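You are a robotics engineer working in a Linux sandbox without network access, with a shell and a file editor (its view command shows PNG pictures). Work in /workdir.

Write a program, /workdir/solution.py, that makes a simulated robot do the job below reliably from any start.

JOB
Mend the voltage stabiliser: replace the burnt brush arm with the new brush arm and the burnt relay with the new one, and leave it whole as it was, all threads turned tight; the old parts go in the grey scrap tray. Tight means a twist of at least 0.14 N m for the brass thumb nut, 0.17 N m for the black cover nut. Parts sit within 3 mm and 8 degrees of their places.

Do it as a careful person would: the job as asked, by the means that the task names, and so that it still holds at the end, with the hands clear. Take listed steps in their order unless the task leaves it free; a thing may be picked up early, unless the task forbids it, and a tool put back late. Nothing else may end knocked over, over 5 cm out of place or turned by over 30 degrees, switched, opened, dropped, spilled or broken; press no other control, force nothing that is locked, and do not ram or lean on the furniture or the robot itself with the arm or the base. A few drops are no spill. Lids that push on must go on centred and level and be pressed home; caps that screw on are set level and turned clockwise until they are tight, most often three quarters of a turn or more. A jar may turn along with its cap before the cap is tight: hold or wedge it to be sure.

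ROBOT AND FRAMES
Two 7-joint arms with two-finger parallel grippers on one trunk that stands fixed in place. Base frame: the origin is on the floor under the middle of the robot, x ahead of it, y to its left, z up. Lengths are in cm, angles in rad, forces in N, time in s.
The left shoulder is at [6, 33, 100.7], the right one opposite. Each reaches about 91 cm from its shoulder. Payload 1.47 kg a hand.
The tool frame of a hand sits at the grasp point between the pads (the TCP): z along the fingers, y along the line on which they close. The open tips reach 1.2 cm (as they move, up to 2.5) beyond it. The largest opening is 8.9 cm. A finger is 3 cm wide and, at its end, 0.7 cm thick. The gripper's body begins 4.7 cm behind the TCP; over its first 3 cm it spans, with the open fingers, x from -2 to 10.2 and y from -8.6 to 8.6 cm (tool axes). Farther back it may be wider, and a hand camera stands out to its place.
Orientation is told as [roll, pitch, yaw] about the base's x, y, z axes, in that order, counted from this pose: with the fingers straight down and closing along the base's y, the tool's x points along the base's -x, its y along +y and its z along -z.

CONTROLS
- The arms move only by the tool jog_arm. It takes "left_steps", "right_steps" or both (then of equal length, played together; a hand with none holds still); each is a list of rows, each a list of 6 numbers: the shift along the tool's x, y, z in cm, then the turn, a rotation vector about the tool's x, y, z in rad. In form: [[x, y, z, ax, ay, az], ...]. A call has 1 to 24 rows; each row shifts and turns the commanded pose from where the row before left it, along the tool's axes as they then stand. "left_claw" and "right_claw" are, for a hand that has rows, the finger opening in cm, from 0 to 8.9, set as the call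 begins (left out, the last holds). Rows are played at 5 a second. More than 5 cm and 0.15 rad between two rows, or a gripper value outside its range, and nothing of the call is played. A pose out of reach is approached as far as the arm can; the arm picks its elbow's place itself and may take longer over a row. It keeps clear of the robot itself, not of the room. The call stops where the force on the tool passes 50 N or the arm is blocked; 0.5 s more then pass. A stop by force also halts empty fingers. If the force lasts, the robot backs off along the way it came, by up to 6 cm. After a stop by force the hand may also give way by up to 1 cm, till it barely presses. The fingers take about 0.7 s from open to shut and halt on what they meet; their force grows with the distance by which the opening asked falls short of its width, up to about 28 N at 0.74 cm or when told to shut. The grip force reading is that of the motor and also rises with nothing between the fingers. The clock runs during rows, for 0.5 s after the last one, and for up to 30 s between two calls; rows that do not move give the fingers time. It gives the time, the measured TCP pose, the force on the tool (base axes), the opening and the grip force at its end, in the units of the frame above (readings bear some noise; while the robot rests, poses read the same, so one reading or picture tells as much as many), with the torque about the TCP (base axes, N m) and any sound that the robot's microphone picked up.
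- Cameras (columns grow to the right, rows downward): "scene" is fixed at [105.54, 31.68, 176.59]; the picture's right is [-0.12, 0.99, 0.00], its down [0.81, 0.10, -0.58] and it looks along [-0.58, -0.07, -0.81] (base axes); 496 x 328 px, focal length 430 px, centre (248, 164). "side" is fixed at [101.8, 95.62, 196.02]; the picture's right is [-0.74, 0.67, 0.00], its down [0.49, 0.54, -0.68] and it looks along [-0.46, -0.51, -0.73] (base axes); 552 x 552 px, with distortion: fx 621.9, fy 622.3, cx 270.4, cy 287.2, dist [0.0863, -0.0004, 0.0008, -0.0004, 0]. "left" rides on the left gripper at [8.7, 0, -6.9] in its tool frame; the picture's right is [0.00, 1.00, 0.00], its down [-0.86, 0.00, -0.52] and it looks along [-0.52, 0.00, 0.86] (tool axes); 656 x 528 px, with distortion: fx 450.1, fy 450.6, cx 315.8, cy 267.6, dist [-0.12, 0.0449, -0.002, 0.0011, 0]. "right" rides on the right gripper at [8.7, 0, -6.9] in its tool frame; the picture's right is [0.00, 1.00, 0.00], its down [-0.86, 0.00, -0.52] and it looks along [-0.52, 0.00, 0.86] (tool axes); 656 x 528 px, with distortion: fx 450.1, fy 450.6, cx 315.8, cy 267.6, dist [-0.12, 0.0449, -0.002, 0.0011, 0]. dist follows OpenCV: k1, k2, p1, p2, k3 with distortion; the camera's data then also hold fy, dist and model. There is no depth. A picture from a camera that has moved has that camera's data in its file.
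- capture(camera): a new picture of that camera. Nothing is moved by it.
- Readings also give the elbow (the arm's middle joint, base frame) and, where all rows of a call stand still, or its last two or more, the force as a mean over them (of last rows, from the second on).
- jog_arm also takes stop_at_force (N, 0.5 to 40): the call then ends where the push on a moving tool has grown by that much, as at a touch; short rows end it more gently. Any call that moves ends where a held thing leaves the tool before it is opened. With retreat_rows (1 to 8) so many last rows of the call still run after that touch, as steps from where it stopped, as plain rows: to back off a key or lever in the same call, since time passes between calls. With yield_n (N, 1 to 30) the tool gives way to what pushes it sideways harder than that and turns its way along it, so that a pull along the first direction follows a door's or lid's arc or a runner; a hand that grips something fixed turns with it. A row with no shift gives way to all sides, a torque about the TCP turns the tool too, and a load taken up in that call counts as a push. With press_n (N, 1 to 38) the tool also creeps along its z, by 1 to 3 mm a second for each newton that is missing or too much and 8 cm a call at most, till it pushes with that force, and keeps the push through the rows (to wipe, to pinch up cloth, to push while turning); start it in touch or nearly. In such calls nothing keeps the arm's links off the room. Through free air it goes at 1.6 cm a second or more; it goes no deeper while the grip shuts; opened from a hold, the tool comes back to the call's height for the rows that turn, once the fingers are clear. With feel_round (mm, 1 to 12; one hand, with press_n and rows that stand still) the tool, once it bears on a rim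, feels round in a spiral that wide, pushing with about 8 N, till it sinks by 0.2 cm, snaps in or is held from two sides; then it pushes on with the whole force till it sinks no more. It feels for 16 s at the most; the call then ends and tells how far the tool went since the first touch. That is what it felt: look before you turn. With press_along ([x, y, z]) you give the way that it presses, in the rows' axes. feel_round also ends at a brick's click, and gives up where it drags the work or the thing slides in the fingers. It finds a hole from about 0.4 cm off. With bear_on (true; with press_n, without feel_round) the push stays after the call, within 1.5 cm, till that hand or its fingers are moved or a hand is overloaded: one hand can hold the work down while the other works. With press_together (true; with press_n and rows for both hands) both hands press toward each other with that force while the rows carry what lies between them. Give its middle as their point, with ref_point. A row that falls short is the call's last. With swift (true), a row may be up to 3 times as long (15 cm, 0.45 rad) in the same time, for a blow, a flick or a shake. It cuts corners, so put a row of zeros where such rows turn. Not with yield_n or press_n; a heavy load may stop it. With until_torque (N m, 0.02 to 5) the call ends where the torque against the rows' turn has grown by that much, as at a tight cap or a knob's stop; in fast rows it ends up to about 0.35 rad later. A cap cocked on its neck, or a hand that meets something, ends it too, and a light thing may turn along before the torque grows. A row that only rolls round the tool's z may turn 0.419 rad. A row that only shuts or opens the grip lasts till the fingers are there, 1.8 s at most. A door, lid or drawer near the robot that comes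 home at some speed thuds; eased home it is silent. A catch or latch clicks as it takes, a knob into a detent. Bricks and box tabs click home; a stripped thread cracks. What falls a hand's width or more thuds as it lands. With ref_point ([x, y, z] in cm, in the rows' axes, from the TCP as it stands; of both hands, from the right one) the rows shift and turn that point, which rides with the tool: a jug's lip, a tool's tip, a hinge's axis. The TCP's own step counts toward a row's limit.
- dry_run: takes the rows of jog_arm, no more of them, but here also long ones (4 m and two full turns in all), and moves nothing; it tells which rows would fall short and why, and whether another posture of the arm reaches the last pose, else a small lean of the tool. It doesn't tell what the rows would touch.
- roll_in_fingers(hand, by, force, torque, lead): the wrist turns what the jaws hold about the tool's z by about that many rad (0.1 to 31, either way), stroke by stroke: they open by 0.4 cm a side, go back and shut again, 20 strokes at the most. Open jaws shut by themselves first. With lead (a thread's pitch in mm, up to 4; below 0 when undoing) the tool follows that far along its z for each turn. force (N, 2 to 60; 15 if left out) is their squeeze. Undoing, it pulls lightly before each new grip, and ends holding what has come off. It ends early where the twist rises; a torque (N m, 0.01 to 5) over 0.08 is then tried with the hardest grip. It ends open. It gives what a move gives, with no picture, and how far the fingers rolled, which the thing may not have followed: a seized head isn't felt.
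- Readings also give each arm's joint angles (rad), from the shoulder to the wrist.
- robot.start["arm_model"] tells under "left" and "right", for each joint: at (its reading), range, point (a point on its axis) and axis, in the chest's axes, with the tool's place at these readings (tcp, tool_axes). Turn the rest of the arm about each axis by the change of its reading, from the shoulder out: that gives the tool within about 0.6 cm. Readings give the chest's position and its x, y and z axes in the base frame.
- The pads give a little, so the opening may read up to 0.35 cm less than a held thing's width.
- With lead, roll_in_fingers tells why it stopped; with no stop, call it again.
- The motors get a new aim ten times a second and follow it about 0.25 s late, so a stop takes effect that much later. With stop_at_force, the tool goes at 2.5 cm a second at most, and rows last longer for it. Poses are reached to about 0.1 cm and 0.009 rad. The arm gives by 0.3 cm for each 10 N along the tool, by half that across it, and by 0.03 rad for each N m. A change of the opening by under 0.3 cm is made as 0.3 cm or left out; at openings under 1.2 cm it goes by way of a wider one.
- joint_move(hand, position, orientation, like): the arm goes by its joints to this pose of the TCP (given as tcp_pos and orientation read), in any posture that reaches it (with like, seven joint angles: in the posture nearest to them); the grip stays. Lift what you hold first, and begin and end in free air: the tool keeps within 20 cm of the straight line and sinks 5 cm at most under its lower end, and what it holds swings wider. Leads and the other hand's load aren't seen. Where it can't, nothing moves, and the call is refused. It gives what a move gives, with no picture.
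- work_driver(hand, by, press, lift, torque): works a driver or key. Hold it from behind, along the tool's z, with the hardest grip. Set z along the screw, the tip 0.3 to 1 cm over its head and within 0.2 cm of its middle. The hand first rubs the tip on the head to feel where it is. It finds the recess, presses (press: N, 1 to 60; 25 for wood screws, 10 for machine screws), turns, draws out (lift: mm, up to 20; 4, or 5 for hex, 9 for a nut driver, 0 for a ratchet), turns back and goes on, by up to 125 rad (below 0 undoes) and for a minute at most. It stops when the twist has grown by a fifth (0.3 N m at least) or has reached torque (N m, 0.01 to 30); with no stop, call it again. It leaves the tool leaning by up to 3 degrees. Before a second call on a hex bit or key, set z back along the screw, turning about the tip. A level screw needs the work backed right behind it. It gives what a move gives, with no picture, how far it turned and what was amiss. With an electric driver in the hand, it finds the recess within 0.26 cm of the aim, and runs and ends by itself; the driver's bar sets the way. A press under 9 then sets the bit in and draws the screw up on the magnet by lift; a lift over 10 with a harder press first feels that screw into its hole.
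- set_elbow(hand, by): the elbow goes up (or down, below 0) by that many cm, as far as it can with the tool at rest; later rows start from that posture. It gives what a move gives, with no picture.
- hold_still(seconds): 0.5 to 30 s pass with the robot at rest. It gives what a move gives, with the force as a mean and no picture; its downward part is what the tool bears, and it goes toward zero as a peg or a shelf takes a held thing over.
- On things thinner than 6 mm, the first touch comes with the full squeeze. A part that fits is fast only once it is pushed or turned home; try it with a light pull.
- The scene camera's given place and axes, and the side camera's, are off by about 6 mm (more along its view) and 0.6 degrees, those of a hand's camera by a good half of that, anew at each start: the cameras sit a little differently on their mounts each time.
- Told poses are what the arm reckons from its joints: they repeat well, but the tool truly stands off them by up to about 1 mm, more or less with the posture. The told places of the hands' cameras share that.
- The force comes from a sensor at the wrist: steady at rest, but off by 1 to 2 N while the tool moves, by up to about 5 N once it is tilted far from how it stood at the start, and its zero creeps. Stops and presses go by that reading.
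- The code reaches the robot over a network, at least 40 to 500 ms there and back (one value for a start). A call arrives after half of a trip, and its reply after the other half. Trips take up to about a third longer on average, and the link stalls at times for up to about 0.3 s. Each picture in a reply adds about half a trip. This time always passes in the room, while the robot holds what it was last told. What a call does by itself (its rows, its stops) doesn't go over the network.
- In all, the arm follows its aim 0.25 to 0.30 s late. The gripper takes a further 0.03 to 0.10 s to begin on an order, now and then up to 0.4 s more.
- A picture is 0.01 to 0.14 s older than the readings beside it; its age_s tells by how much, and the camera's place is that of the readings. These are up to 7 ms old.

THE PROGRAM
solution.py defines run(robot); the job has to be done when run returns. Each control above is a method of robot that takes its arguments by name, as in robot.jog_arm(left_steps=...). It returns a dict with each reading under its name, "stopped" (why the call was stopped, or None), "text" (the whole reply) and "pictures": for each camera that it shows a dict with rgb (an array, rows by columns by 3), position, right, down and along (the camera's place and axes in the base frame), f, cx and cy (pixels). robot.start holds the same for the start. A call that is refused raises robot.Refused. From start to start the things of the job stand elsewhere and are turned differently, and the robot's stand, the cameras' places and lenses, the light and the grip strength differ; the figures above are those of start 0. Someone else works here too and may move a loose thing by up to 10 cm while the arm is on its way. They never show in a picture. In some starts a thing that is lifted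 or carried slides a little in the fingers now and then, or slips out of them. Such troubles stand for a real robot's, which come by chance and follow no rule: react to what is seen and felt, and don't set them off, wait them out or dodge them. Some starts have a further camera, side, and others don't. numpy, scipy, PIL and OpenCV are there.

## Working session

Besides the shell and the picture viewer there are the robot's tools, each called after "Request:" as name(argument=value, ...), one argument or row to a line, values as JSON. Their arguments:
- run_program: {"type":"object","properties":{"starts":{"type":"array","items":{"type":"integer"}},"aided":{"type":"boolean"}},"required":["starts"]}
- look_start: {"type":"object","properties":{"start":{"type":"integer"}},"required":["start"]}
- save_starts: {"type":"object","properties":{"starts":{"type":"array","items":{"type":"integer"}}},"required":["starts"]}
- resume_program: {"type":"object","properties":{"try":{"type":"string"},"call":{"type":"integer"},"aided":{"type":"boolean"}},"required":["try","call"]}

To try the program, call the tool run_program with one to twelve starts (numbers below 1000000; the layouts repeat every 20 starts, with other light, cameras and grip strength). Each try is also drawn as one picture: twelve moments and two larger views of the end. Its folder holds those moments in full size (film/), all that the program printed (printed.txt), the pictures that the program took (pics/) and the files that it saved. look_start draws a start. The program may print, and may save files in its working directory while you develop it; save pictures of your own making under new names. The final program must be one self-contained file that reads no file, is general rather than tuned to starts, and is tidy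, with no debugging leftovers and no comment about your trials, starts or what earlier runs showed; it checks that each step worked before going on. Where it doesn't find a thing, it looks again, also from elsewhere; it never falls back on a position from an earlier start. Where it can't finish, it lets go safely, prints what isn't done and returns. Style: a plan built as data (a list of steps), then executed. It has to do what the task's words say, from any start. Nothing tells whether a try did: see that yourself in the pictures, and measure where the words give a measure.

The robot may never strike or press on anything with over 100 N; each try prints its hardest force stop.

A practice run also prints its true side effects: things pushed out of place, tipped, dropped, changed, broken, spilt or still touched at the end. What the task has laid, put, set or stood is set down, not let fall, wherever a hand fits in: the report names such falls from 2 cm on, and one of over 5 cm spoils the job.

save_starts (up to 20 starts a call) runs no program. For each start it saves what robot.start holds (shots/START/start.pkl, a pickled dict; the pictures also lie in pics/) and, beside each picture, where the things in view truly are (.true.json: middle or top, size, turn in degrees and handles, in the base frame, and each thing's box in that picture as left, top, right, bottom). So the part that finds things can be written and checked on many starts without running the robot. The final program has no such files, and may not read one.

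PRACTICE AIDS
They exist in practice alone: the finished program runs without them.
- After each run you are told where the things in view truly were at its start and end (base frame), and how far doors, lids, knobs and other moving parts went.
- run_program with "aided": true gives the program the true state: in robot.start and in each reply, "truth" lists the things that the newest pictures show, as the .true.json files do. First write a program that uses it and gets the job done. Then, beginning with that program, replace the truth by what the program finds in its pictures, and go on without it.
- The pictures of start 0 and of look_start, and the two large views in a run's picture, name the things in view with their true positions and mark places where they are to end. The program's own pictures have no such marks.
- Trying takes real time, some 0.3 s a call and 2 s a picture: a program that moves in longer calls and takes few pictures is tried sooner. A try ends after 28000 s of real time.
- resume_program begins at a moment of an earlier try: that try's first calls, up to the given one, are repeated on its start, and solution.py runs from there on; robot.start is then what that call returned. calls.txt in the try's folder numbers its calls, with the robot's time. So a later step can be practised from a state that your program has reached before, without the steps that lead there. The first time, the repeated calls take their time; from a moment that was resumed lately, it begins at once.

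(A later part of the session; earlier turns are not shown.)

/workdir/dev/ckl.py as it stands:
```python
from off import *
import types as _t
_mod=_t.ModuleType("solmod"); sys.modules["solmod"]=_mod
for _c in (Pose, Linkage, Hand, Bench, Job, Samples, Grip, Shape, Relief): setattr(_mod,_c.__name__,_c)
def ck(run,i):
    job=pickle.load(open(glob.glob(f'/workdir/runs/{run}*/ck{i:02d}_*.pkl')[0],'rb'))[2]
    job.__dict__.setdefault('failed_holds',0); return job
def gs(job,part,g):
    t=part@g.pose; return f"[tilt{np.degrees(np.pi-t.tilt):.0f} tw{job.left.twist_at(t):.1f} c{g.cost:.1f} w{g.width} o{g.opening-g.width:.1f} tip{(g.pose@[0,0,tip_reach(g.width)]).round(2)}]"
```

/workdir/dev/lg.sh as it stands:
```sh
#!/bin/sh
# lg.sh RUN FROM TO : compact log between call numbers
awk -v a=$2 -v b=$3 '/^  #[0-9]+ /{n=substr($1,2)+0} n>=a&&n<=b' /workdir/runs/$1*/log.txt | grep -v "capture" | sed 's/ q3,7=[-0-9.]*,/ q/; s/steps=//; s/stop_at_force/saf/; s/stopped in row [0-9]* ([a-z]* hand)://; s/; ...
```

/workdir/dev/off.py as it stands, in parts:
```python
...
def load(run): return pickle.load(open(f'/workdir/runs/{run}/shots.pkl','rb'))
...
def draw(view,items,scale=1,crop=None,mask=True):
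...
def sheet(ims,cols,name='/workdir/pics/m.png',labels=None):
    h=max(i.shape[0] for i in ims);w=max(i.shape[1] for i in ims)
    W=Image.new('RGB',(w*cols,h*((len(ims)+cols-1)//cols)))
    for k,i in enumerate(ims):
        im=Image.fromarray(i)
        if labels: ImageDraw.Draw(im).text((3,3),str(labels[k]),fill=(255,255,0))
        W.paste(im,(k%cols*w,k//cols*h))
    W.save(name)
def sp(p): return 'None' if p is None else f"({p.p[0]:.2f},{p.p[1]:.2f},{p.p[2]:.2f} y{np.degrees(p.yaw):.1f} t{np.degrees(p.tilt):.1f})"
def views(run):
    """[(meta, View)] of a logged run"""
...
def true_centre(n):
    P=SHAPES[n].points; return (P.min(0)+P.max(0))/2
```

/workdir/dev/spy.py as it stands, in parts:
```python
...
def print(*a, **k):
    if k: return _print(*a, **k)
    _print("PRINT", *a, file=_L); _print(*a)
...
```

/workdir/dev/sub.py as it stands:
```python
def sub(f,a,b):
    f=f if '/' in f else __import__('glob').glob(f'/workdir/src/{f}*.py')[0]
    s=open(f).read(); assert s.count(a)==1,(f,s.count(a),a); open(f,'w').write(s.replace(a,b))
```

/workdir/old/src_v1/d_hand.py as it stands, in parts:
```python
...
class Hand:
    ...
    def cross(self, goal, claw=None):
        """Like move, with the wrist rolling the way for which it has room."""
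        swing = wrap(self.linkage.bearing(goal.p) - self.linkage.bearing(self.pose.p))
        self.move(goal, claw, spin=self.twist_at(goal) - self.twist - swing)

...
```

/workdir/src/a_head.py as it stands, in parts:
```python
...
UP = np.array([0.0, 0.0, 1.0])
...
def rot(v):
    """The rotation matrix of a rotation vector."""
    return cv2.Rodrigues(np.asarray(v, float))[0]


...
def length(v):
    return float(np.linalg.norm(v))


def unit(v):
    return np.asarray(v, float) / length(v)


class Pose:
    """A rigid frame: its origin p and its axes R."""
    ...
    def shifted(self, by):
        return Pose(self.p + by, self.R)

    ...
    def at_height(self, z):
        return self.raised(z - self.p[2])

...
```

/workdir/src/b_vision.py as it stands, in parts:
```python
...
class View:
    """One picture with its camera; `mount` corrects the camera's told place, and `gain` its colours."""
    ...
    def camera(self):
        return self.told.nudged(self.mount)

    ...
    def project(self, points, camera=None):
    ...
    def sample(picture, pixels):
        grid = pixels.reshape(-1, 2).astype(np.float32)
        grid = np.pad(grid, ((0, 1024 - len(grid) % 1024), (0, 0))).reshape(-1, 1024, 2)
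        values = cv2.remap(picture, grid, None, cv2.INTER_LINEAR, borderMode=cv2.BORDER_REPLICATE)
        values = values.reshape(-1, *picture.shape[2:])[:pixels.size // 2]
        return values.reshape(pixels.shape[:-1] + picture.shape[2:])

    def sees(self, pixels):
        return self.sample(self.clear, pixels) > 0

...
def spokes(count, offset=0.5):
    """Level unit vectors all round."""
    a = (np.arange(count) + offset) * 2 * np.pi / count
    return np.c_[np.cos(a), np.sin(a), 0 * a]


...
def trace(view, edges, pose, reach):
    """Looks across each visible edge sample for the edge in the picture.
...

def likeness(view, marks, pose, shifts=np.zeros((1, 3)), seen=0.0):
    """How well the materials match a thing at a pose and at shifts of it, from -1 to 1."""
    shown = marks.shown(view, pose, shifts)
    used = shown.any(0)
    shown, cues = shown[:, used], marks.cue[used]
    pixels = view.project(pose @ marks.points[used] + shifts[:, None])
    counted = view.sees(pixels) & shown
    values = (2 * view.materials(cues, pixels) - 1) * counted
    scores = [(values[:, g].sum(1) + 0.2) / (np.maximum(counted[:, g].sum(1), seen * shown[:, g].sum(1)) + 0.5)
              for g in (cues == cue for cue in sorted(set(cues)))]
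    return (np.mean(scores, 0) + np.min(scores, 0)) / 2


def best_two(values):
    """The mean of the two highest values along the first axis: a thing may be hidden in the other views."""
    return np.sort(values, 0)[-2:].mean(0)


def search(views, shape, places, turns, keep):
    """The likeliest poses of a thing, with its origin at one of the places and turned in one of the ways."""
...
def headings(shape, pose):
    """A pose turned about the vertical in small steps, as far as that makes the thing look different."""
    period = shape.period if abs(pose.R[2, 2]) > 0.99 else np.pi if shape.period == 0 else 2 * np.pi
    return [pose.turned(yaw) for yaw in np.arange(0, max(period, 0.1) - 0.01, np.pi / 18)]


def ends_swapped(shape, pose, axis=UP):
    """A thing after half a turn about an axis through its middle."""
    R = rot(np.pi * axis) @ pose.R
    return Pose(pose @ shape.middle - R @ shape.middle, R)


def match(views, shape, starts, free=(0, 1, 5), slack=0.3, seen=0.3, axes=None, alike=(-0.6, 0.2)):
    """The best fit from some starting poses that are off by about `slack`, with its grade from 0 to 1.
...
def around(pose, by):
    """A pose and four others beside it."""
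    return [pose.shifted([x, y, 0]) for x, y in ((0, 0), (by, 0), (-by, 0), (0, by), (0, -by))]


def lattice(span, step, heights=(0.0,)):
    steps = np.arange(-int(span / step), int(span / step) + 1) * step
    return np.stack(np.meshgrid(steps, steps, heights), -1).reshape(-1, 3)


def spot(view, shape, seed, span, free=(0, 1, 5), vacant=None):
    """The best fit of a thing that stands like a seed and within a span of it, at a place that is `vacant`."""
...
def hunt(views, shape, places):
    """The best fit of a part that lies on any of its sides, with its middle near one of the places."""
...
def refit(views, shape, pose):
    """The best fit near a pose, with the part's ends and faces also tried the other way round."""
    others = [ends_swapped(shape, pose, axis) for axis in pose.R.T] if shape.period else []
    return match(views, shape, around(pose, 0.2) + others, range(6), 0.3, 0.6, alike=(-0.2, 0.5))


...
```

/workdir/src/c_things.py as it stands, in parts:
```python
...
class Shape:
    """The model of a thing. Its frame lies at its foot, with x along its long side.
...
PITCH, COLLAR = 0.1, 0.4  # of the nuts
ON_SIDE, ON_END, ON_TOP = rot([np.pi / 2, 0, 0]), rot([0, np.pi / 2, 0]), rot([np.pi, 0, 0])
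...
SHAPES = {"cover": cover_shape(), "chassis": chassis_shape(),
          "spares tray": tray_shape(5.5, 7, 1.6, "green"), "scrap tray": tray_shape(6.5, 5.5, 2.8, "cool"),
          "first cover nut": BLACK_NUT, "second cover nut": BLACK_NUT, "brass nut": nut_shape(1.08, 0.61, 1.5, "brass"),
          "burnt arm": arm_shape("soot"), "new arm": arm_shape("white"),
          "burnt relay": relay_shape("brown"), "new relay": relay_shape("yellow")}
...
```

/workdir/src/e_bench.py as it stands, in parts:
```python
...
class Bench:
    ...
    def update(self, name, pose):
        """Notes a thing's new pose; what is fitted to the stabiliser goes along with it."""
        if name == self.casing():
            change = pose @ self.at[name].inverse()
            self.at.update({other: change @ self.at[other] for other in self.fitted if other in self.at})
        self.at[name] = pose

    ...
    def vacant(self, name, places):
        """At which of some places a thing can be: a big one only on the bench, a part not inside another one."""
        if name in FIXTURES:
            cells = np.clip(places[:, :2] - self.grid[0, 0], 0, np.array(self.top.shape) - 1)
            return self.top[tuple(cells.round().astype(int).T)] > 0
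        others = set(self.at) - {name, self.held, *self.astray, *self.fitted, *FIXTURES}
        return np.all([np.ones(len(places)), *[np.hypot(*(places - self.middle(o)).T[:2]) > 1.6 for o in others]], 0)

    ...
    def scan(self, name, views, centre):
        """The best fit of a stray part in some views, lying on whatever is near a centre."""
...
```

```bash
cd /workdir/dev && python - <<'E'
import sys; sys.path.insert(0,'.')
from sub import sub
sub('b_vision','''    others = [ends_swapped(shape, pose, axis) for axis in pose.R.T] if shape.period else []
    return match(views, shape, around(pose, 0.2) + others, range(6), 0.3, 0.6, alike=(-0.2, 0.5))
''','''    best = partial(match, views, shape, free=range(6), seen=0.6, alike=(-0.2, 0.5))
    if shape.period:
        return best(around(pose, 0.2) + [ends_swapped(shape, pose, axis) for axis in pose.R.T])
    overturned = ends_swapped(shape, pose, pose.R[:, 0])
    fits = [best(around(start, 0.2) + [start.shifted(0.3 * s * start.R[:, 2]) for s in (1, -1)])
            for start in (pose, overturned)]
    return max(fits, key=lambda m: support(views, shape.edges, m[0]) if m[0] else -np.inf)
''')
sub('b_vision','''def likeness(''','''def support(views, edges, pose):
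    """How many of a model's samples lie on an edge in the views, less a little for each one that does not."""
    total = 0.0
    for view in views:
        index, found, normals, strength = trace(view, edges, pose, 2)
        misses = np.sum(normals * (view.project(pose @ edges.points[index]) - found), 1)
        total += np.sum(np.minimum(2 * strength, 1) * (np.abs(misses) < 1.5) - 0.35)
    return total


def likeness(''')
E
cat > n4.py <<'E'
from off import *
from multiprocessing import Pool
D=pickle.load(open('/workdir/pics/nuts.pkl','rb'))
def mk(d):
    v=View.__new__(View); v.__dict__.update(d); v.told=Pose(*d['told']); v.cues={}; v.tool=None; return v
def one(i):
    run,k,t,ds=D[i]; vs=[mk(d) for d in ds]; sh=SHAPES['brass nut' if 'brass' in t['name'] else 'first cover nut']
    c=np.array(t['centre']); t0=time.time()
    pose,g=hunt(vs,sh,c+lattice(1.2,0.4,(-.4,0,.4)))
    if pose is None: return f'{i} {run} {k} none'
    ov=ends_swapped(sh,pose,pose.R[:,0]); o,g2=match(vs,sh,around(ov,.2)+[ov.shifted(.3*s*ov.R[:,2]) for s in (1,-1)],range(6),seen=.6,alike=(-.2,.5))
    return f"{i} {run} {k} {t['name'][:5]} true tilt {t['tilt']:3d} got {np.degrees(pose.tilt):4.0f} g{g:.2f} sup {support(vs,sh.edges,pose):.0f} vs {support(vs,sh.edges,o) if o else -99:.0f} (g{g2:.2f}) err {(pose@sh.middle-c).round(2)} {time.time()-t0:.1f}s"
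with Pool(6) as p:
    for r in p.map(one,range(len(D))): print(r)
E
nproc; python n4.py
```

```text
2
0 030_start102 26 black true tilt   0 got    2 g0.91 sup 143 vs 96 (g0.61) err [ 0.11  0.08 -0.09] 3.1s
1 030_start105 50 brass true tilt   0 got    1 g0.89 sup 139 vs 83 (g0.59) err [ 0.02  0.19 -0.15] 3.2s
2 031_start120 32 brass true tilt   0 got   97 g0.46 sup 70 vs 33 (g0.38) err [-0.42 -0.06  0.39] 3.2s
3 031_start120 212 brass true tilt   0 got    0 g0.91 sup 143 vs 92 (g0.60) err [-0.11 -0.11 -0.03] 3.1s
4 031_start121 33 brass true tilt 162 got  161 g0.73 sup 132 vs 77 (g0.60) err [ 0.06  0.07 -0.05] 3.0s
5 031_start121 160 brass true tilt   0 got    3 g0.63 sup 78 vs 55 (g0.45) err [ 0.04  0.08 -0.07] 3.2s
6 031_start123 32 brass true tilt   0 got    2 g0.84 sup 131 vs 73 (g0.54) err [ 0.01  0.   -0.06] 3.1s
7 031_start123 65 brass true tilt  44 got   20 g0.48 sup 44 vs 57 (g0.48) err [-0.26  0.16 -0.48] 3.3s
8 031_start123 74 brass true tilt  44 got  162 g0.48 sup 62 vs 59 (g0.52) err [-0.06  0.16  0.29] 3.1s
9 031_start123 83 brass true tilt  44 got    3 g0.45 sup 47 vs 37 (g0.38) err [-0.19  0.08 -0.78] 3.3s
10 031_start123 92 brass true tilt  44 got   12 g0.46 sup 44 vs 42 (g0.41) err [-0.08  0.12 -0.78] 3.1s
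11 031_start127 32 brass true tilt 165 got  163 g0.65 sup 114 vs 63 (g0.57) err [-0.04  0.12 -0.1 ] 3.1s
12 031_start127 41 brass true tilt 165 got  163 g0.65 sup 116 vs 61 (g0.54) err [-0.01  0.13 -0.12] 3.2s
13 031_start127 49 brass true tilt 165 got  163 g0.64 sup 114 vs 65 (g0.55) err [-0.04  0.11 -0.09] 2.9s
14 031_start127 111 brass true tilt 162 got  162 g0.64 sup 112 vs 73 (g0.56) err [-0.03  0.14 -0.23] 3.3s
15 031_start127 119 brass true tilt   0 got    3 g0.54 sup 52 vs 21 (g0.36) err [-0.01  0.14 -0.21] 3.1s
16 031_start131 22 black true tilt 180 got  178 g0.87 sup 164 vs 101 (g0.74) err [-0.02  0.13 -0.09] 3.2s
17 031_start131 40 brass true tilt   0 got    0 g0.83 sup 136 vs 78 (g0.55) err [-0.01  0.07 -0.  ] 3.0s
18 031_start132 32 brass true tilt  90 got   89 g0.48 sup 72 vs 36 (g0.41) err [ 0.07 -0.08  0.12] 3.2s
19 031_start134 40 brass true tilt  90 got   91 g0.72 sup 133 vs 116 (g0.67) err [-0.01 -0.11  0.04] 3.1s
20 031_start134 214 brass true tilt  90 got   91 g0.72 sup 109 vs 78 (g0.59) err [-0.02 -0.1  -0.03] 3.2s
21 031_start136 33 brass true tilt  61 got   85 g0.35 sup 68 vs 43 (g0.25) err [-0.32  0.14 -0.43] 3.1s
22 034_start165 22 black true tilt   0 got    2 g0.87 sup 135 vs 76 (g0.57) err [-0.06  0.04 -0.15] 3.2s
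23 034_start165 40 brass true tilt   0 got    2 g0.87 sup 133 vs 76 (g0.55) err [-0.13 -0.   -0.04] 3.0s
24 034_start172 19 black true tilt   0 got    1 g0.91 sup 137 vs 86 (g0.59) err [ 0.01  0.14 -0.09] 1.6s
25 034_start172 22 black true tilt   0 got    1 g0.91 sup 137 vs 90 (g0.60) err [ 0.02  0.14 -0.06] 1.4s
26 034_start173 25 black true tilt   0 got    2 g0.88 sup 140 vs 109 (g0.66) err [-0.02 -0.1  -0.04] 1.5s
27 034_start173 57 brass true tilt 166 got  165 g0.85 sup 160 vs 105 (g0.72) err [ 0.   -0.13 -0.03] 1.4s
28 034_start176 22 black true tilt   0 got    2 g0.89 sup 139 vs 93 (g0.60) err [-0.09  0.01 -0.06] 1.4s
29 034_start176 33 black true tilt 180 got  179 g0.89 sup 173 vs 106 (g0.75) err [-0.07  0.08 -0.12] 1.3s
```

```bash
cd /workdir/dev && python - <<'E'
import sys; sys.path.insert(0,'.')
from sub import sub
sub('c_things','1.8, 0, cue, (np.eye(3), ON_SIDE, ON_TOP))','1.8, 0, cue, (np.eye(3), ON_SIDE, ON_TOP, rot([0.72, 0, 0])))')
sub('b_vision','period = shape.period if abs(pose.R[2, 2]) > 0.99 else np.pi if shape.period == 0 else 2 * np.pi','period = shape.period if abs(pose.R[2, 2]) > 0.99 else 2 * np.pi')
sub('d_room','''    """A fitted pose in the form that the grips expect: a nut's axis pointing up, a near-level face level."""
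    if shape.period == 0:
        if pose.R[2, 2] < 0:
            pose = ends_swapped(shape, pose, pose.R[:, 0])
        if pose.tilt > 0.01:
            x = unit(np.cross(UP, pose.R[:, 2]))
            pose = Pose(pose.p, np.c_[x, np.cross(pose.R[:, 2], x), pose.R[:, 2]])
''','''    """A fitted pose in the form that the grips expect: a nut's x axis level, and a near-level face level."""
    if shape.period == 0 and abs(pose.R[2, 2]) < 0.9999:
        x = unit(np.cross(UP, pose.R[:, 2]))
        pose = Pose(pose.p, np.c_[x, np.cross(pose.R[:, 2], x), pose.R[:, 2]])
''')
sub('d_room','lines = [(spoke, extent[0], inside * UP) for spoke in spokes(16, 0)[:8]] + lines[2:]','lines = [(spoke, extent[0], (0.7 * inside + COLLAR / 2) * UP) for spoke in spokes(16, 0)[:8]] + lines[2:]')
sub('f_job','up = grasp.R[:, 2] * (-1 if shape.period == 0 and grasp.R[2, 2] > 0 else 1)','up = grasp.R[:, 2]')
E
grep -n "cover\|TROUBLE\|FORCED" ../runs/034_start174/log.txt | awk -F: '$1>700' | cut -c1-170 | head -40; ls ../runs/034_start174/ ../runs/034_start174/film | head -60 | tr '\n' ' '
```

```text
726:STEP 14 ('put_on', 'cover') call 545 t940.3 level 76.05 mount [0.1467, -0.2619, -0.7381, 0.008, 0.0091, 0.0054]
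736:     match cover n5 (53.00,51.98,75.25 y102.3 t0.0) -> (53.01,52.03,75.25 y102.1 t0.0) mid[53.01, 52.03, 86.15] g0.99
740:     match cover n5 (53.01,52.03,75.25 y102.1 t0.0) -> (52.99,52.04,75.25 y102.2 t0.0) mid[52.99, 52.04, 86.15] g0.96
747:       TRUE red steel cover 53.0 52.2 81.6 -78.0 0
748:     match cover n4 (52.96,52.04,75.30 y102.3 t0.2) -> (52.96,52.02,75.24 y102.3 t0.3) mid[52.99, 52.07, 86.14] g0.98
753:FORCED DROP cover
756:TROUBLE the part slipped from the fingers @ present>travel>arrive>follow>jog>read
757:  #566 t965.5 recover  steps=3:[0,0,0,0,0,0.0] -> l p[53.94,39.64,99.38] F[-0.65,0.79,1.1] Tz-0.01 w0.0 q3,7=0.257,-1.487  
758:  #567 t966.8 recover>claw  steps=1:[0,0,0,0,0,0.0] claw=3.4 -> l p[53.94,39.64,99.38] F[-0.64,0.82,1.11] Tz-0.01 w3.41 q3,7=0.257,-1.487  
759:  #568 t968.8 recover>feel  steps=7:[-0.01,0.01,-3.0,0,0,0.0] stop_at_force=15 -> l p[53.96,39.59,102.38] F[-1.0,0.9,0.8] Tz-0.02 w3.41 q3,7=0.255,-1.489  
762:       TRUE red steel cover 59.2 37.8 85.2 -102.0 31
776:     match cover n6 (59.28,40.43,75.25 y60.0 t0.0) -> (58.82,40.65,75.01 y59.6 t0.8) mid[58.98, 40.63, 85.91] g0.31
777:     match cover n5 (58.82,40.65,75.01 y59.6 t0.8) -> (58.55,40.33,75.10 y58.8 t2.2) mid[58.73, 39.95, 85.99] g0.34
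778:     match cover n6 (59.28,39.65,77.45 y60.0 t0.0) -> (57.90,35.70,78.12 y68.6 t17.6) mid[59.22, 38.72, 88.51] g0.52
779:     match cover n5 (57.90,35.70,78.12 y68.6 t17.6) -> (58.01,35.23,78.89 y71.6 t22.8) mid[59.75, 39.08, 88.94] g0.53
780:     match cover n6 (62.39,41.20,75.25 y110.0 t0.0) -> (62.99,42.63,75.24 y114.4 t11.8) mid[62.5, 40.46, 85.91] g0.19
781:     match cover n5 (62.99,42.63,75.24 y114.4 t11.8) -> (63.42,43.37,75.05 y113.6 t12.5) mid[62.55, 41.16, 85.69] g0.21
782:     match cover n6 (63.17,39.65,77.45 y0.0 t0.0) -> (59.80,37.43,77.31 y109.5 t8.0) mid[60.65, 38.7, 88.1] g0.21
783:     match cover n5 (59.80,37.43,77.31 y109.5 t8.0) -> (59.87,37.57,77.14 y111.5 t9.7) mid[61.33, 38.69, 87.88] g0.22
784:     match cover n6 (60.84,34.20,75.25 y100.0 t0.0) -> (61.65,35.11,74.59 y57.1 t3.8) mid[61.9, 35.78, 85.47] g0.12
785:     match cover n5 (61.65,35.11,74.59 y57.1 t3.8) -> (62.02,34.23,74.49 y54.9 t9.8) mid[62.81, 35.92, 85.23] g0.07
786:     match cover n6 (60.06,34.98,77.45 y100.0 t0.0) -> (59.76,39.29,77.17 y99.9 t5.0) mid[60.09, 38.4, 88.03] g0.29
787:     match cover n5 (59.76,39.29,77.17 y99.9 t5.0) -> (59.99,39.38,77.02 y100.6 t6.2) mid[60.06, 38.2, 87.86] g0.29
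795:     match cover n8 (58.01,35.23,78.89 y71.6 t22.8) -> (57.90,34.99,79.05 y70.6 t24.4) mid[59.86, 39.04, 88.98] g0.30
806:     match cover n6 (59.28,40.43,75.25 y60.0 t0.0) -> (58.83,40.82,75.08 y58.9 t1.9) mid[59.12, 40.61, 85.98] g0.28
807:     match cover n5 (58.83,40.82,75.08 y58.9 t1.9) -> (58.68,41.20,74.66 y59.6 t3.1) mid[59.26, 41.12, 85.55] g0.34
808:     match cover n6 (59.28,39.65,77.45 y60.0 t0.0) -> (59.48,39.21,77.35 y59.7 t1.5) mid[59.59, 39.48, 88.25] g0.26
809:     match cover n5 (59.48,39.21,77.35 y59.7 t1.5) -> (59.42,39.39,77.15 y59.1 t0.4) mid[59.48, 39.43, 88.05] g0.30
810:     match cover n6 (62.39,41.20,75.25 y110.0 t0.0) -> (61.95,37.27,75.38 y109.5 t7.1) mid[62.67, 38.4, 86.19] g0.21
811:     match cover n5 (61.95,37.27,75.38 y109.5 t7.1) -> (61.95,37.27,75.37 y109.5 t7.1) mid[62.68, 38.4, 86.19] g0.21
812:     match cover n6 (63.17,39.65,77.45 y0.0 t0.0) -> (60.16,37.33,77.04 y109.4 t7.0) mid[60.83, 38.47, 87.86] g0.21
813:     match cover n5 (60.16,37.33,77.04 y109.4 t7.0) -> (60.17,37.34,77.03 y109.4 t7.0) mid[60.84, 38.47, 87.85] g0.22
814:     match cover n6 (60.84,34.20,75.25 y100.0 t0.0) -> (63.86,30.54,75.29 y92.1 t17.7) mid[60.9, 32.01, 85.67] g0.09
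815:     match cover n5 (63.86,30.54,75.29 y92.1 t17.7) -> (63.86,30.55,75.29 y92.1 t17.7) mid[60.9, 32.01, 85.68] g0.09
816:     match cover n6 (60.06,35.76,77.45 y100.0 t0.0) -> (59.59,39.17,77.33 y99.0 t4.1) mid[60.1, 38.58, 88.2] g0.28
817:     match cover n5 (59.59,39.17,77.33 y99.0 t4.1) -> (59.62,38.72,77.38 y99.2 t4.5) mid[60.13, 38.05, 88.25] g0.30
825:     match cover n8 (58.68,41.20,74.66 y59.6 t3.1) -> (58.72,41.24,74.73 y59.8 t2.9) mid[59.27, 41.37, 85.61] g0.06
833:     match cover n5 (60.28,49.43,75.25 y90.0 t0.0) -> (60.06,49.52,75.47 y91.7 t1.5) mid[59.97, 49.8, 86.37] g0.11
834:     match cover n5 (60.06,49.52,75.47 y91.7 t1.5) -> (60.10,48.94,75.85 y92.0 t2.0) mid[60.02, 49.32, 86.74] g0.12
835:     match cover n6 (60.28,50.20,77.45 y90.0 t0.0) -> (59.79,50.38,77.64 y89.2 t4.0) mid[60.24, 49.75, 88.52] g0.11
../runs/034_start174/: calls.txt ck00_0.pkl ck01_12.pkl ck02_36.pkl ck03_42.pkl ck04_44.pkl ck05_112.pkl ck06_184.pkl ck07_232.pkl ck08_235.pkl ck09_306.pkl ck10_333.pkl ck11_360.pkl ck12_436.pkl ck13_493.pkl ck14_545.pkl film film.png log.txt pics printed.txt solution.py views.pkl  ../runs/034_start174/film: 00_0s.png 01_53s.png 02_105s.png 03_175s.png 04_281s.png 05_437s.png 06_707s.png 07_878s.png 08_1085s.png 09_1342s.png 10_1658s.png 11_1976s.png 
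```

View /workdir/runs/034_start174/film.png

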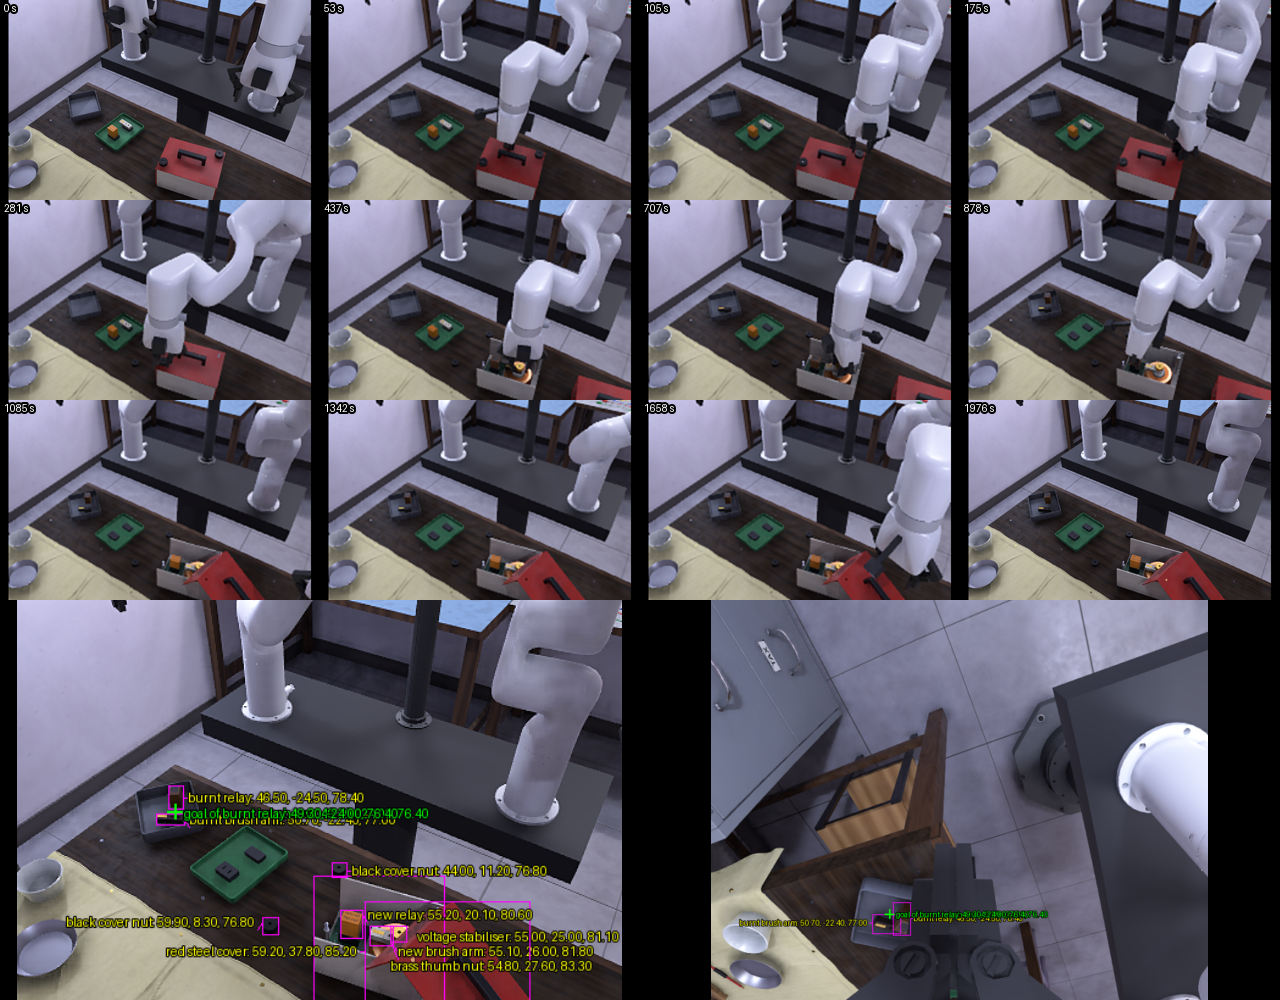

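```bash
cd /workdir/runs && for d in 02[1-9]* 03*; do [ -f $d/log.txt ] && awk -v d=$d '/^STEP/{s=$0} /FORCED DROP/{f=1} /TROUBLE the part slipped/{ if(!f) print d, substr(s,1,50), $NF; f=0}' $d/log.txt; done; cat ../dev/drops.py; cat ../dev/spy.py
```

```text
030_start102 STEP 5 ('take_off', 'second cover nut') call 112 t descend>travel>arrive>follow>jog>read
030_start105 STEP 8 ('take_off', 'brass nut') call 247 t506.0 l park>set_down>feel>follow>jog>read
031_start123 STEP 8 end call 202 t431.4 level 75.90 mount [-0.2 fetch_for_seat>take>shut_on>claw>jog>read
031_start131 STEP 4 ('take_off', 'first cover nut') call 41 t87 descend>travel>arrive>follow>jog>read
031_start131 STEP 8 end call 226 t414.4 level 75.94 mount [0.18 scrap>set_down>feel>follow>jog>read
031_start134 STEP 6 ('take_off', 'cover') call 178 t341.2 level descend>travel>arrive>follow>jog>read
034_start173 STEP 11 ('screw_on', 'brass nut') call 346 t723.1  travel>move>arrive>follow>jog>read
import sys,glob,re,numpy as np
TN={'brass nut':'brass thumb nut','burnt arm':'burnt brush arm','new arm':'new brush arm','burnt relay':'burnt relay','new relay':'new relay','first cover nut':'black cover nut','second cover nut':'black cover nut','cover':'red steel cover'}
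for f in sorted(glob.glob(f'/workdir/runs/{sys.argv[1]}*/log.txt')):
    L=open(f).read().split('\n'); box=None; n=0
    for i,l in enumerate(L):
        if l.startswith('  #'): n=int(l.split()[0][1:])
        if 'TRUE voltage stabiliser' in l: box=list(map(float,l.split()[-5:]))
        if l.startswith('FORCED DROP'):
            name=l[12:]; t=None; tr=[]; m=[]
            for k in L[i+3:]:
                if 'TRUE '+TN[name] in k and t is None: t=list(map(float,k.split()[-5:]))
                if k.startswith('TROUBLE') and 'slipped' not in k: tr.append(' '.join(k.split('@')[0].split()[-4:]))
                if k.startswith(('CASE END','FORCED','STEP')): break
            s='not seen'
            if t:
                a=np.radians(box[3]); d=np.array(t[:2])-box[:2]; x,y=d@[np.cos(a),np.sin(a)],d@[-np.sin(a),np.cos(a)]
                s=f"({x:5.1f},{y:5.1f},{t[2]-76:4.1f}) yaw{(t[3]-box[3]+180)%360-180:5.0f} tilt{t[4]:4.0f}"
            print(f[-11:-8],n,f'{name:11}',s,'OK' if k.endswith('OK') or k.startswith('STEP') else 'FAIL',tr[:1])


# ================= development wrapper
import pickle as _pk, base64 as _b64, sys as _sys, types as _types, time as _time, traceback as _tb
np.set_printoptions(precision=2, suppress=True, linewidth=200)
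_mod = _types.ModuleType("solmod"); _sys.modules["solmod"] = _mod
for _c in (Pose, Linkage, Hand, Bench, Job, Samples, Grip, Shape, Relief):
    _c.__module__ = "solmod"; _c.__qualname__ = _c.__name__; setattr(_mod, _c.__name__, _c)
_L = open("log.txt", "w", buffering=1)
_S = dict(n=0, t=0, truth={}, job=None, views=[], cpu=_time.process_time())
def _sp(p): return "None" if p is None else f"({p.p[0]:.2f},{p.p[1]:.2f},{p.p[2]:.2f} y{np.degrees(p.yaw):.1f} t{np.degrees(p.tilt):.1f})"
def _log(*a): _print(*a, file=_L)
class _Spy:
    def __init__(s, robot): s.r = robot; s.start = robot.start; s.Refused = robot.Refused
    def __getattr__(s, name):
        f = getattr(s.r, name)
        def call(**kw):
            cpu = _time.process_time() - _S["cpu"]
            if cpu > 1.5: _log(f"     cpu {cpu:.1f}")
            try: rep = f(**kw)
            except s.r.Refused as e:
                _log(f"  #{_S['n']} {name} REFUSED {e}"); raise
            _S["n"] += 1; _S["t"] = rep.get("time", _S["t"])
            h = kw.get("hand") or ("right" if "right_steps" in kw else "left")
            a = {k.replace(h + "_", ""): (f"{len(v)}:{np.round(np.sum(v, 0), 2).tolist()}".replace(" ", "").replace("0.0,", "0,").replace("-0,", "0,") if k.endswith("steps") else np.round(v, 2).tolist() if isinstance(v, (list, float)) else v) for k, v in kw.items() if k not in ("like", "orientation", "position", "hand")}
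            out = ""
            if h + "_tcp_pos" in rep:
                g = lambda k: str(rep.get(h + "_" + k)).replace(" ", "")
                out = f"{h[0]} p{g('tcp_pos')} F{g('mean force') if h + '_mean force' in rep else g('contact_force')} Tz{rep[h + '_wrist_torque'][2]} w{g('width')} q3,7={rep[h + '_joint angles'][2]},{rep[h + '_joint angles'][6]}"
            extra = " | ".join(l for l in rep.get("text", "").split("\n") if l and not l.startswith(("left_", "right_", "chest", "time", "left joints", "right joints"))) if name != "capture" else ""
            who = [fr.name for fr in _tb.extract_stack()[-7:-1] if fr.name not in ("_run_code", "_run_module_as_main", "_pr", "jog", "follow", "arrive", "call", "<listcomp>", "run", "attempt", "<module>")][-2:]
            _log(f"  #{_S['n']} t{_S['t']} {'>'.join(who)} {name if name != 'jog_arm' else ''} {' '.join(f'{k}={v}' for k, v in a.items())} -> {out} {'STOP' if rep.get('stopped') else ''} {extra[:260]}")
            if name == "capture":
                pic = rep["pictures"][kw["camera"]]; job = _S["job"]
                hand = getattr(job, kw["camera"], None)
                _S["views"].append(dict(n=_S["n"], cam=kw["camera"], pic={k: v for k, v in pic.items() if k != "rgb"}, opening=hand and hand.opening, gain=hand and hand.gain, mount=hand and hand.mount.copy(),
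                    lens=hand and (LENS.p, LENS.R), at={k: (p.p, p.R) for k, p in job.at.items()}, held=job.held, grasp=job.grasp and (job.grasp.p, job.grasp.R), truth=rep.get("truth"), level=job.level, fitted=set(job.fitted)))
                for t in rep.get("truth") or []:
                    if "centre" in t and t["name"].split()[-1] in ("nut", "arm", "relay", "cover", "stabiliser", "tray"):
                        key = t["name"]; val = (*t["centre"], t["yaw"], t["tilt"]); old = _S["truth"].setdefault(key, [])
                        if val not in old[-3:]: old.append(val); _log("       TRUE", key, *val)
            _S["cpu"] = _time.process_time()
            return rep
        return call
_match = match
def match(views, shape, starts, *a, **k):
    pose, grade = _match(views, shape, starts, *a, **k)
    name = [n for n, s in SHAPES.items() if s is shape]
    _log(f"     match {name[0] if name else '?'} n{len(starts)} {_sp(starts[0]) if starts else ''} -> {_sp(pose)} mid{(pose @ shape.middle).round(2).tolist() if pose else ''} g{grade:.2f}")
    return pose, grade
_check = Job.check_grasp
def _cg(self, view):
    old, seen = self.grasp, self.outline; now = seen and self.held_outline(view, seen); m = SHAPES[self.held].middle
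    _check(self, view)
    _log("     GRASP", self.held, seen and (seen @ m - old @ m).round(2), now and (now @ m - seen @ m).round(2), now and np.degrees(rotvec(now.R @ seen.R.T)[1]).round(1), "CHANGED" if self.grasp is not old else "")
Job.check_grasp = _cg
_proud = Job.proud
def _pr(self, name):
    v = _proud(self, name); _log("     PROUD", name, round(v, 2)); return v
Job.proud = _pr
_print = print
def print(*a, **k):
    if k: return _print(*a, **k)
    _print("PRINT", *a, file=_L); _print(*a)
def _hook(job, index, step):
    _S["job"] = job
    _log(f"STEP {index} {step} call {_S['n']} t{_S['t']} level {job.level:.2f} mount {np.round(job.left.mount, 4).tolist()}")
    r = job.robot
    job.robot = job.left.robot = job.right.robot = None
    open(f"ck{index:02d}_{_S['n']}.pkl", "wb").write(_pk.dumps((index, _S["n"], job)))
    job.robot = job.left.robot = job.right.robot = r
    _pk.dump(_S["views"], open("views.pkl", "wb"))
def _init(self, *a):
    Exception.__init__(self, *a)
    _log("TROUBLE", *a, "@", ">".join(fr.name for fr in _tb.extract_stack()[-7:-1])); _print(f"T#{_S['n']}", *a)
Trouble.__init__ = _init
def run(robot):
    spy = _Spy(robot); first = 0; step = ('extra',)
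    if CHECKPOINT:
        first, _S["n"], job = _pk.loads(_b64.b64decode(CHECKPOINT))
        job.robot = job.left.robot = job.right.robot = spy
        for o, d in ((job, dict(outline=None, doubts=0)), (job.left, dict(aim=None, rest=np.zeros(3))), (job.right, dict(aim=None, rest=np.zeros(3)))): o.__dict__.update({**d, **o.__dict__})
        first = FIRST if FIRST is not None else first
    else:
        job = Job(spy)
    try:
        _S['job'] = job
        if 'before' in globals(): before(job)
        for index, step in list(enumerate(PLAN))[first:LAST]:
            _hook(job, index, step)
            trouble = attempt(job, *step)
            if trouble:
                print("GAVE UP", index, step, trouble); attempt(job, "recover"); attempt(job, "withdraw"); break
        else:
            _hook(job, len(PLAN) if LAST is None else LAST, "end")
            if "extra" in globals(): extra(job)
    except Exception as e:
        _log(_tb.format_exc()); _print("FAILED", step, repr(e)[:200])
    _pk.dump(_S["views"], open("views.pkl", "wb"))
    spy.hold_still(seconds=0.5)
    _print("calls", _S["n"], "time", _S["t"])
```

```bash
cd /workdir/dev && cat > n5.py <<'E'
from off import *
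V=views('034_start174')
ks=[k for k,v in enumerate(V) if v.m['n']>565][:6] if 'n' in V[0].m else None
print(V[0].m.keys(), ks)
sheet([draw(V[k],[],0.6) for k in ks],3,labels=ks)
E
python n5.py; sh lg.sh 034_start174 199 232 170 | grep -v "match cover n[56] .* g0.[0-4]" | head -60
```

```text
dict_keys(['n', 'cam', 'pic', 'opening', 'gain', 'mount', 'lens', 'at', 'held', 'grasp', 'truth', 'level', 'fitted']) [73, 74, 75, 76, 77, 78]
 #199 t361.0 descend>travel 8:[-19.65,-2.72,0.04] > p[53.6,44.62,99.3] F[0.1,-0.8,-2.9] Tz0.01 w1.41 q-1.6 
FORCED DROP cover
 #200 t362.2 descend>travel 2:[0] claw=2.01 > p[53.54,44.65,99.35] F[-0.18,-0.12,-0.18] Tz0.0 w2.05 q-1.602 heard: thud
 #201 t363.4 descend>travel 2:[0] claw=0.0 > p[53.55,44.66,99.34] F[-0.1,-0.2,0.45] Tz0.0 w0.0 q-1.602 
TROUBLE the part slipped from the fingers @ descend>travel>arrive>follow>jog>read
 #202 t364.6 recover 3:[0] > p[53.54,44.66,99.34] F[-0.11,-0.18,0.46] Tz0.0 w0.0 q-1.602 
 #203 t365.9 recover>claw 1:[0] claw=3.4 > p[53.54,44.66,99.34] F[-0.11,-0.17,0.46] Tz0.01 w3.41 q-1.602 
 #204 t367.9 recover>feel 7:[0.01,0.01,-3.0] saf=15 > p[53.53,44.65,102.32] F[-0.2,0.0,0.5] Tz0.0 w3.41 q-1.6 
 #205 t370.4 look_at>travel 9:[0,-0.01,3.26,0,0,-1.1] claw=7.0 > p[53.6,44.6,99.09] F[-0.2,-0.2,0.5] Tz0.0 w7.0 q-0.508 
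 TRUE red steel cover 53.8 45.2 81.6 -88.0 0
 TRUE brass thumb nut 54.8 27.6 83.3 -78.0 0
 TRUE burnt brush arm 55.2 26.1 81.8 -78.0 0
 #207 t374.3 look_at>travel 16:[-0.1,-0.03,0.03,0,0,2.0] claw=7.0 > p[53.6,44.79,99.05] F[-0.2,0.1,0.8] Tz0.0 w7.0 q-2.506 
 #209 t379.9 look_at>travel 24:[0,0.07,-0.01,0,0,-3.31] claw=7.0 > p[53.6,44.71,99.04] F[0.1,0.2,0.6] Tz0.0 w7.0 q0.812 
 #210 t381.8 look_at>travel 6:[-0.02,-0.01,0,0,0,-0.69] claw=7.0 > p[53.54,44.79,99.02] F[-0.1,-0.1,0.8] Tz0.0 w7.0 q1.499 
 TRUE burnt relay 55.2 20.1 80.6 -78.0 0
 match cover n6 (54.26,44.61,75.25 y90.0 t0.0) -> (53.82,44.97,75.27 y91.3 t0.2) mid[53.8, 45.01, 86.17] g0.99
 match cover n5 (53.82,44.97,75.27 y91.3 t0.2) -> (53.82,44.97,75.27 y91.3 t0.2) mid[53.8, 45.01, 86.17] g0.99
 match cover n6 (55.03,44.61,77.45 y90.0 t0.0) -> (54.99,44.37,76.73 y90.1 t2.9) mid[54.52, 44.06, 87.62] g0.65
 match cover n5 (54.99,44.37,76.73 y90.1 t2.9) -> (54.99,44.42,76.68 y89.9 t3.5) mid[54.42, 44.06, 87.55] g0.74
 match cover n6 (53.48,45.39,75.25 y90.0 t0.0) -> (53.78,45.00,75.24 y91.3 t0.2) mid[53.77, 45.03, 86.14] g0.99
 match cover n5 (53.78,45.00,75.24 y91.3 t0.2) -> (53.78,45.00,75.24 y91.3 t0.2) mid[53.77, 45.03, 86.14] g0.99
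 match cover n6 (52.70,44.61,77.45 y90.0 t0.0) -> (52.91,45.09,76.96 y91.3 t1.0) mid[52.72, 45.1, 87.85] g0.56
 match cover n5 (52.91,45.09,76.96 y91.3 t1.0) -> (52.85,44.45,77.01 y91.1 t0.7) mid[52.74, 44.52, 87.91] g0.56
 match cover n6 (54.26,44.61,75.25 y90.0 t0.0) -> (53.86,44.96,75.23 y91.3 t0.7) mid[53.78, 45.07, 86.13] g0.99
 match cover n5 (53.86,44.96,75.23 y91.3 t0.7) -> (53.86,44.96,75.23 y91.3 t0.7) mid[53.78, 45.07, 86.13] g0.99
 #212 t384.1 look_at>travel 2:[0.3,0.31,0.88,-0.01,0,-0.0] claw=7.0 > p[53.84,45.1,98.17] F[-0.6,0.0,0.3] Tz0.0 w7.0 q1.484 
 #214 t388.1 look_at>travel 16:[0.01,-0.05,0.06,0,0,2.0] claw=7.0 > p[53.84,45.1,98.17] F[-0.4,0.1,0.4] Tz0.0 w7.0 q-0.496 
 #216 t392.1 look_at>travel 16:[0,-0.01,0,0,0.01,2.0] claw=7.0 > p[53.84,45.1,98.17] F[-0.5,-0.1,0.4] Tz0.0 w7.0 q-2.505 
 match cover n8 (53.78,45.00,75.24 y91.3 t0.2) -> (53.82,45.01,75.24 y91.3 t0.2) mid[53.8, 45.04, 86.14] g0.97
 #218 t397.9 descend>travel 24:[-0.01,0.01,5.5,0,0,-3.3] claw=3.4 > p[53.89,45.1,92.63] F[-0.5,0.2,0.4] Tz0.0 w3.41 q0.777 
 #219 t399.6 descend>travel 5:[0,0,0.92,0,0,-0.55] claw=3.4 > p[53.86,45.13,91.69] F[-0.5,0.1,1.1] Tz0.01 w3.41 q1.316 
 #220 t400.6 descend>feel 2:[-0.03,-0.04,0.94,0,0.01,0.0] saf=7 > p[53.79,45.09,90.79] F[-0.2,0.0,0.8] Tz0.01 w3.41 q1.318 
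 match cover n5 (53.80,45.04,75.24 y91.3 t0.0) -> (53.82,45.05,75.24 y91.3 t0.0) mid[53.82, 45.05, 86.14] g0.95
 #222 t401.8 reach>move 2:[0.08,0.07,0] > p[53.87,45.14,90.82] F[-0.1,0.0,0.7] Tz0.0 w3.41 q1.325 
 #223 t404.1 reach>feel 8:[0.02,-0.01,2.89,0,-0.01,0.0] saf=6 > p[53.89,45.18,87.9] F[-0.5,0.2,0.9] Tz0.0 w3.41 q1.302 
 #224 t405.3 shut_on>claw 1:[0] claw=0.0 > p[53.88,45.17,87.91] F[-0.5,0.1,1.06] Tz0.08 w1.41 q1.295 
 TRUE red steel cover 53.8 45.2 81.6 -89.0 0
 match cover n4 (53.81,44.96,75.24 y90.9 t0.5) -> (53.80,45.08,75.28 y90.9 t0.1) mid[53.83, 45.09, 86.18] g0.81
 #226 t406.9 lift_out>feel 4:[-0.01,0,-1.2] saf=9 > p[53.88,45.21,89.13] F[-0.2,0.0,-2.5] Tz0.01 w1.41 q1.297 
 #227 t407.9 lift_out>move 2:[0,0,-0.5] > p[53.86,45.17,89.57] F[-0.1,0.0,-2.6] Tz0.0 w1.41 q1.299 
 #228 t409.3 descend>travel 4:[6.97,-0.26,-0.57,0,0,-0.2] > p[53.08,52.12,90.17] F[-0.5,0.4,-2.5] Tz0.0 w1.41 q1.358 
 #229 t410.6 set_down>tare 3:[0] > p[53.07,52.1,90.17] F[-0.42,0.37,-2.43] Tz0.0 w1.41 q1.358 
 #230 t412.4 set_down>feel 6:[0,-0.02,1.75,0,-0.01,0.0] saf=4 > p[53.06,52.12,88.43] F[-0.2,0.0,-2.7] Tz0.0 w1.41 q1.339 
 #231 t414.6 set_down>feel 15:[-0.01,-0.01,1.71,0,0.01,0.0] saf=3.0 > p[53.05,52.1,87.89] F[-0.6,0.0,-1.6] Tz-0.01 w1.41 q1.335 STOP 
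 #232 t415.7 let_go>claw 1:[0] claw=3.4 > p[53.06,52.1,87.91] F[-0.5,0.07,0.12] Tz0.0 w3.43 q1.335 
STEP 7 ('inspect',) call 232 t415.7 level 76.05
```

```bash
cd /workdir/dev && python - <<'E'
import sys; sys.path.insert(0,'.')
from sub import sub
sub('b_vision','''def blobs(views, shape, places, keep=10):
    """Those of some places at which the views show a patch of a part's material and of about its size."""
    scores = []
    for view in views:
        pixels = view.project(places)
        radius = 0.5 * view.focal[0] / length(view.camera.p - places.mean(0))
        cue = view.cue(shape.cue)
        patch = cv2.GaussianBlur(cue, (0, 0), radius) - 0.8 * cv2.GaussianBlur(cue, (0, 0), 4 * radius)
        scores.append(view.sample(patch, pixels) * view.sees(pixels))
    score, chosen = best_two(scores), []
    while len(chosen) < keep and score.max() > 0.08:
        chosen.append(places[score.argmax()])
        score[np.linalg.norm(places - chosen[-1], axis=1) < 1.6] = 0
    return chosen


def hunt(views, shape, places):
    """The best fit of a part that lies on any of its sides, with its middle near one of the places."""
    near = lattice(0.8, 0.4, (-0.5, 0, 0.5))
    places = [blob + near for blob in blobs(views, shape, places)]
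    if not places:
        return None, 0.0
    turns = [Pose(-pose.R @ shape.middle, pose.R) for R in shape.rests for pose in headings(shape, Pose(0 * UP, R))]
    starts = search(views, shape, np.concatenate(places), turns, 12)
    pose, _ = match(views, shape, starts, range(6), 0.45, 0.6, alike=(-0.2, 0.5))
    return refit(views, shape, pose) if pose else (None, 0.0)
''','''def patches(views, cue, places, radius):
    """How much the views show a patch of a material, and of about a radius, at each of some places."""
    scores = []
    for view in views:
        pixels = view.project(places)
        blur = radius * view.focal[0] / length(view.camera.p - places.mean(0))
        near, far = (gaussian_filter(view.cue(cue)[::2, ::2], share * blur) for share in (0.5, 2))
        scores.append(view.sample(near - 0.8 * far, pixels / 2) * view.sees(pixels))
    return best_two(scores)


def blobs(views, shape, places, keep=10):
    """Places close around those of some places at which a small part may lie."""
    score, chosen = patches(views, shape.cue, places, 0.5), []
    while len(chosen) < keep and score.max() > 0.08:
        chosen.append(places[score.argmax()])
        score[np.linalg.norm(places - chosen[-1], axis=1) < 1.6] = 0
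    return (np.reshape(chosen, (-1, 1, 3)) + lattice(0.8, 0.4, (-0.5, 0, 0.5))).reshape(-1, 3)


def hunt(views, shape, places):
    """The best fit of a part that lies on any of its sides, with its middle at one of the places."""
    turns = [Pose(-pose.R @ shape.middle, pose.R) for R in shape.rests for pose in headings(shape, Pose(0 * UP, R))]
    starts = search(views, shape, places, turns, 12) if len(places) else []
    pose, _ = match(views, shape, starts, range(6), max(shape.size / 6, 0.45), 0.6, alike=(-0.2, 0.5))
    return refit(views, shape, pose) if pose else (None, 0.0)
''')
sub('a_head','import gaussian_filter1d','import gaussian_filter, gaussian_filter1d')
sub('c_things','''    return Shape(edges, marks, solids, 7.0, np.pi, "red")''','''    slants = [rot(tilt * axis) for tilt in (0.25, 0.5, 0.8) for axis in spokes(8, 0)[:4]]
    return Shape(edges, marks, solids, 7.0, np.pi, "red", (np.eye(3), *slants))''')
sub('e_bench','''            seeds = [Pose(centre).at_height(self.level + z) for z in (-0.8, 1.4)]
            return max((spot(view, shape, seed, 16, range(6)) for view in views for seed in seeds), key=lambda m: m[1])
''','''            places = centre + lattice(16, 1.2, np.arange(6.9, 20, 1.2))
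            return hunt(views, shape, places[np.argsort(-patches(views, shape.cue, places, 3))[:700]])
''')
sub('e_bench','return hunt(views, shape, places[lying & self.vacant(name, places)])','return hunt(views, shape, blobs(views, shape, places[lying & self.vacant(name, places)]))')
E
cat > n6.py <<'E'
from ckl import *
V=views('034_start174'); job=ck('034_start174',14)
for ks in ([73,74,75],):
    t0=time.time(); vs=[V[k] for k in ks]
    pose,g=job.scan('cover',vs,np.array([54,39.6,78])); print(sp(pose),g,time.time()-t0, pose@true_centre('cover'))
sheet([draw(v,[(SHAPES['cover'].edges,pose)],0.6) for v in vs],3)
E
python n6.py; sed -i 's/hunt(vs,sh,c+lattice(1.2,0.4,(-.4,0,.4)))/hunt(vs,sh,blobs(vs,sh,c+lattice(1.2,0.4,(-.4,0,.4))))/; s/Pool(6)/Pool(2)/' n4.py; python n4.py | cut -c1-70 | awk '{print $1,$4,$7,$9,$10}' | tr '\n' ';'
```

```text
(58.52,34.27,79.77 y77.3 t31.3) 0.8554458613423491 5.333395481109619 [59.227 37.521 85.238]
0 black 0 2 g0.88;1 brass 0 1 g0.89;2 brass 0 2 g0.92;3 brass 0 0 g0.92;4 brass 162 161 g0.74;5 brass 0 93 g0.44;6 brass 0 2 g0.84;7 brass 44 46 g0.75;8 brass 44 46 g0.80;9 brass 44 3 g0.45;10 brass 44 46 g0.81;11 brass 165 163 g0.61;12 brass 165 135 g0.42;13 brass 165 163 g0.60;14 brass 162 162 g0.64;15 brass 0 100 g0.45;16 black 180 93 g0.49;17 brass 0 0 g0.83;18 brass 90 89 g0.48;19 brass 90 91 g0.74;20 brass 90 90 g0.70;21 brass 61 85 g0.35;22 black 0 2 g0.87;23 brass 0 2 g0.87;24 black 0 1 g0.90;25 black 0 1 g0.91;26 black 0 91 g0.47;27 brass 166 165 g0.85;28 black 0 88 g0.46;29 black 180 178 g0.85;
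```

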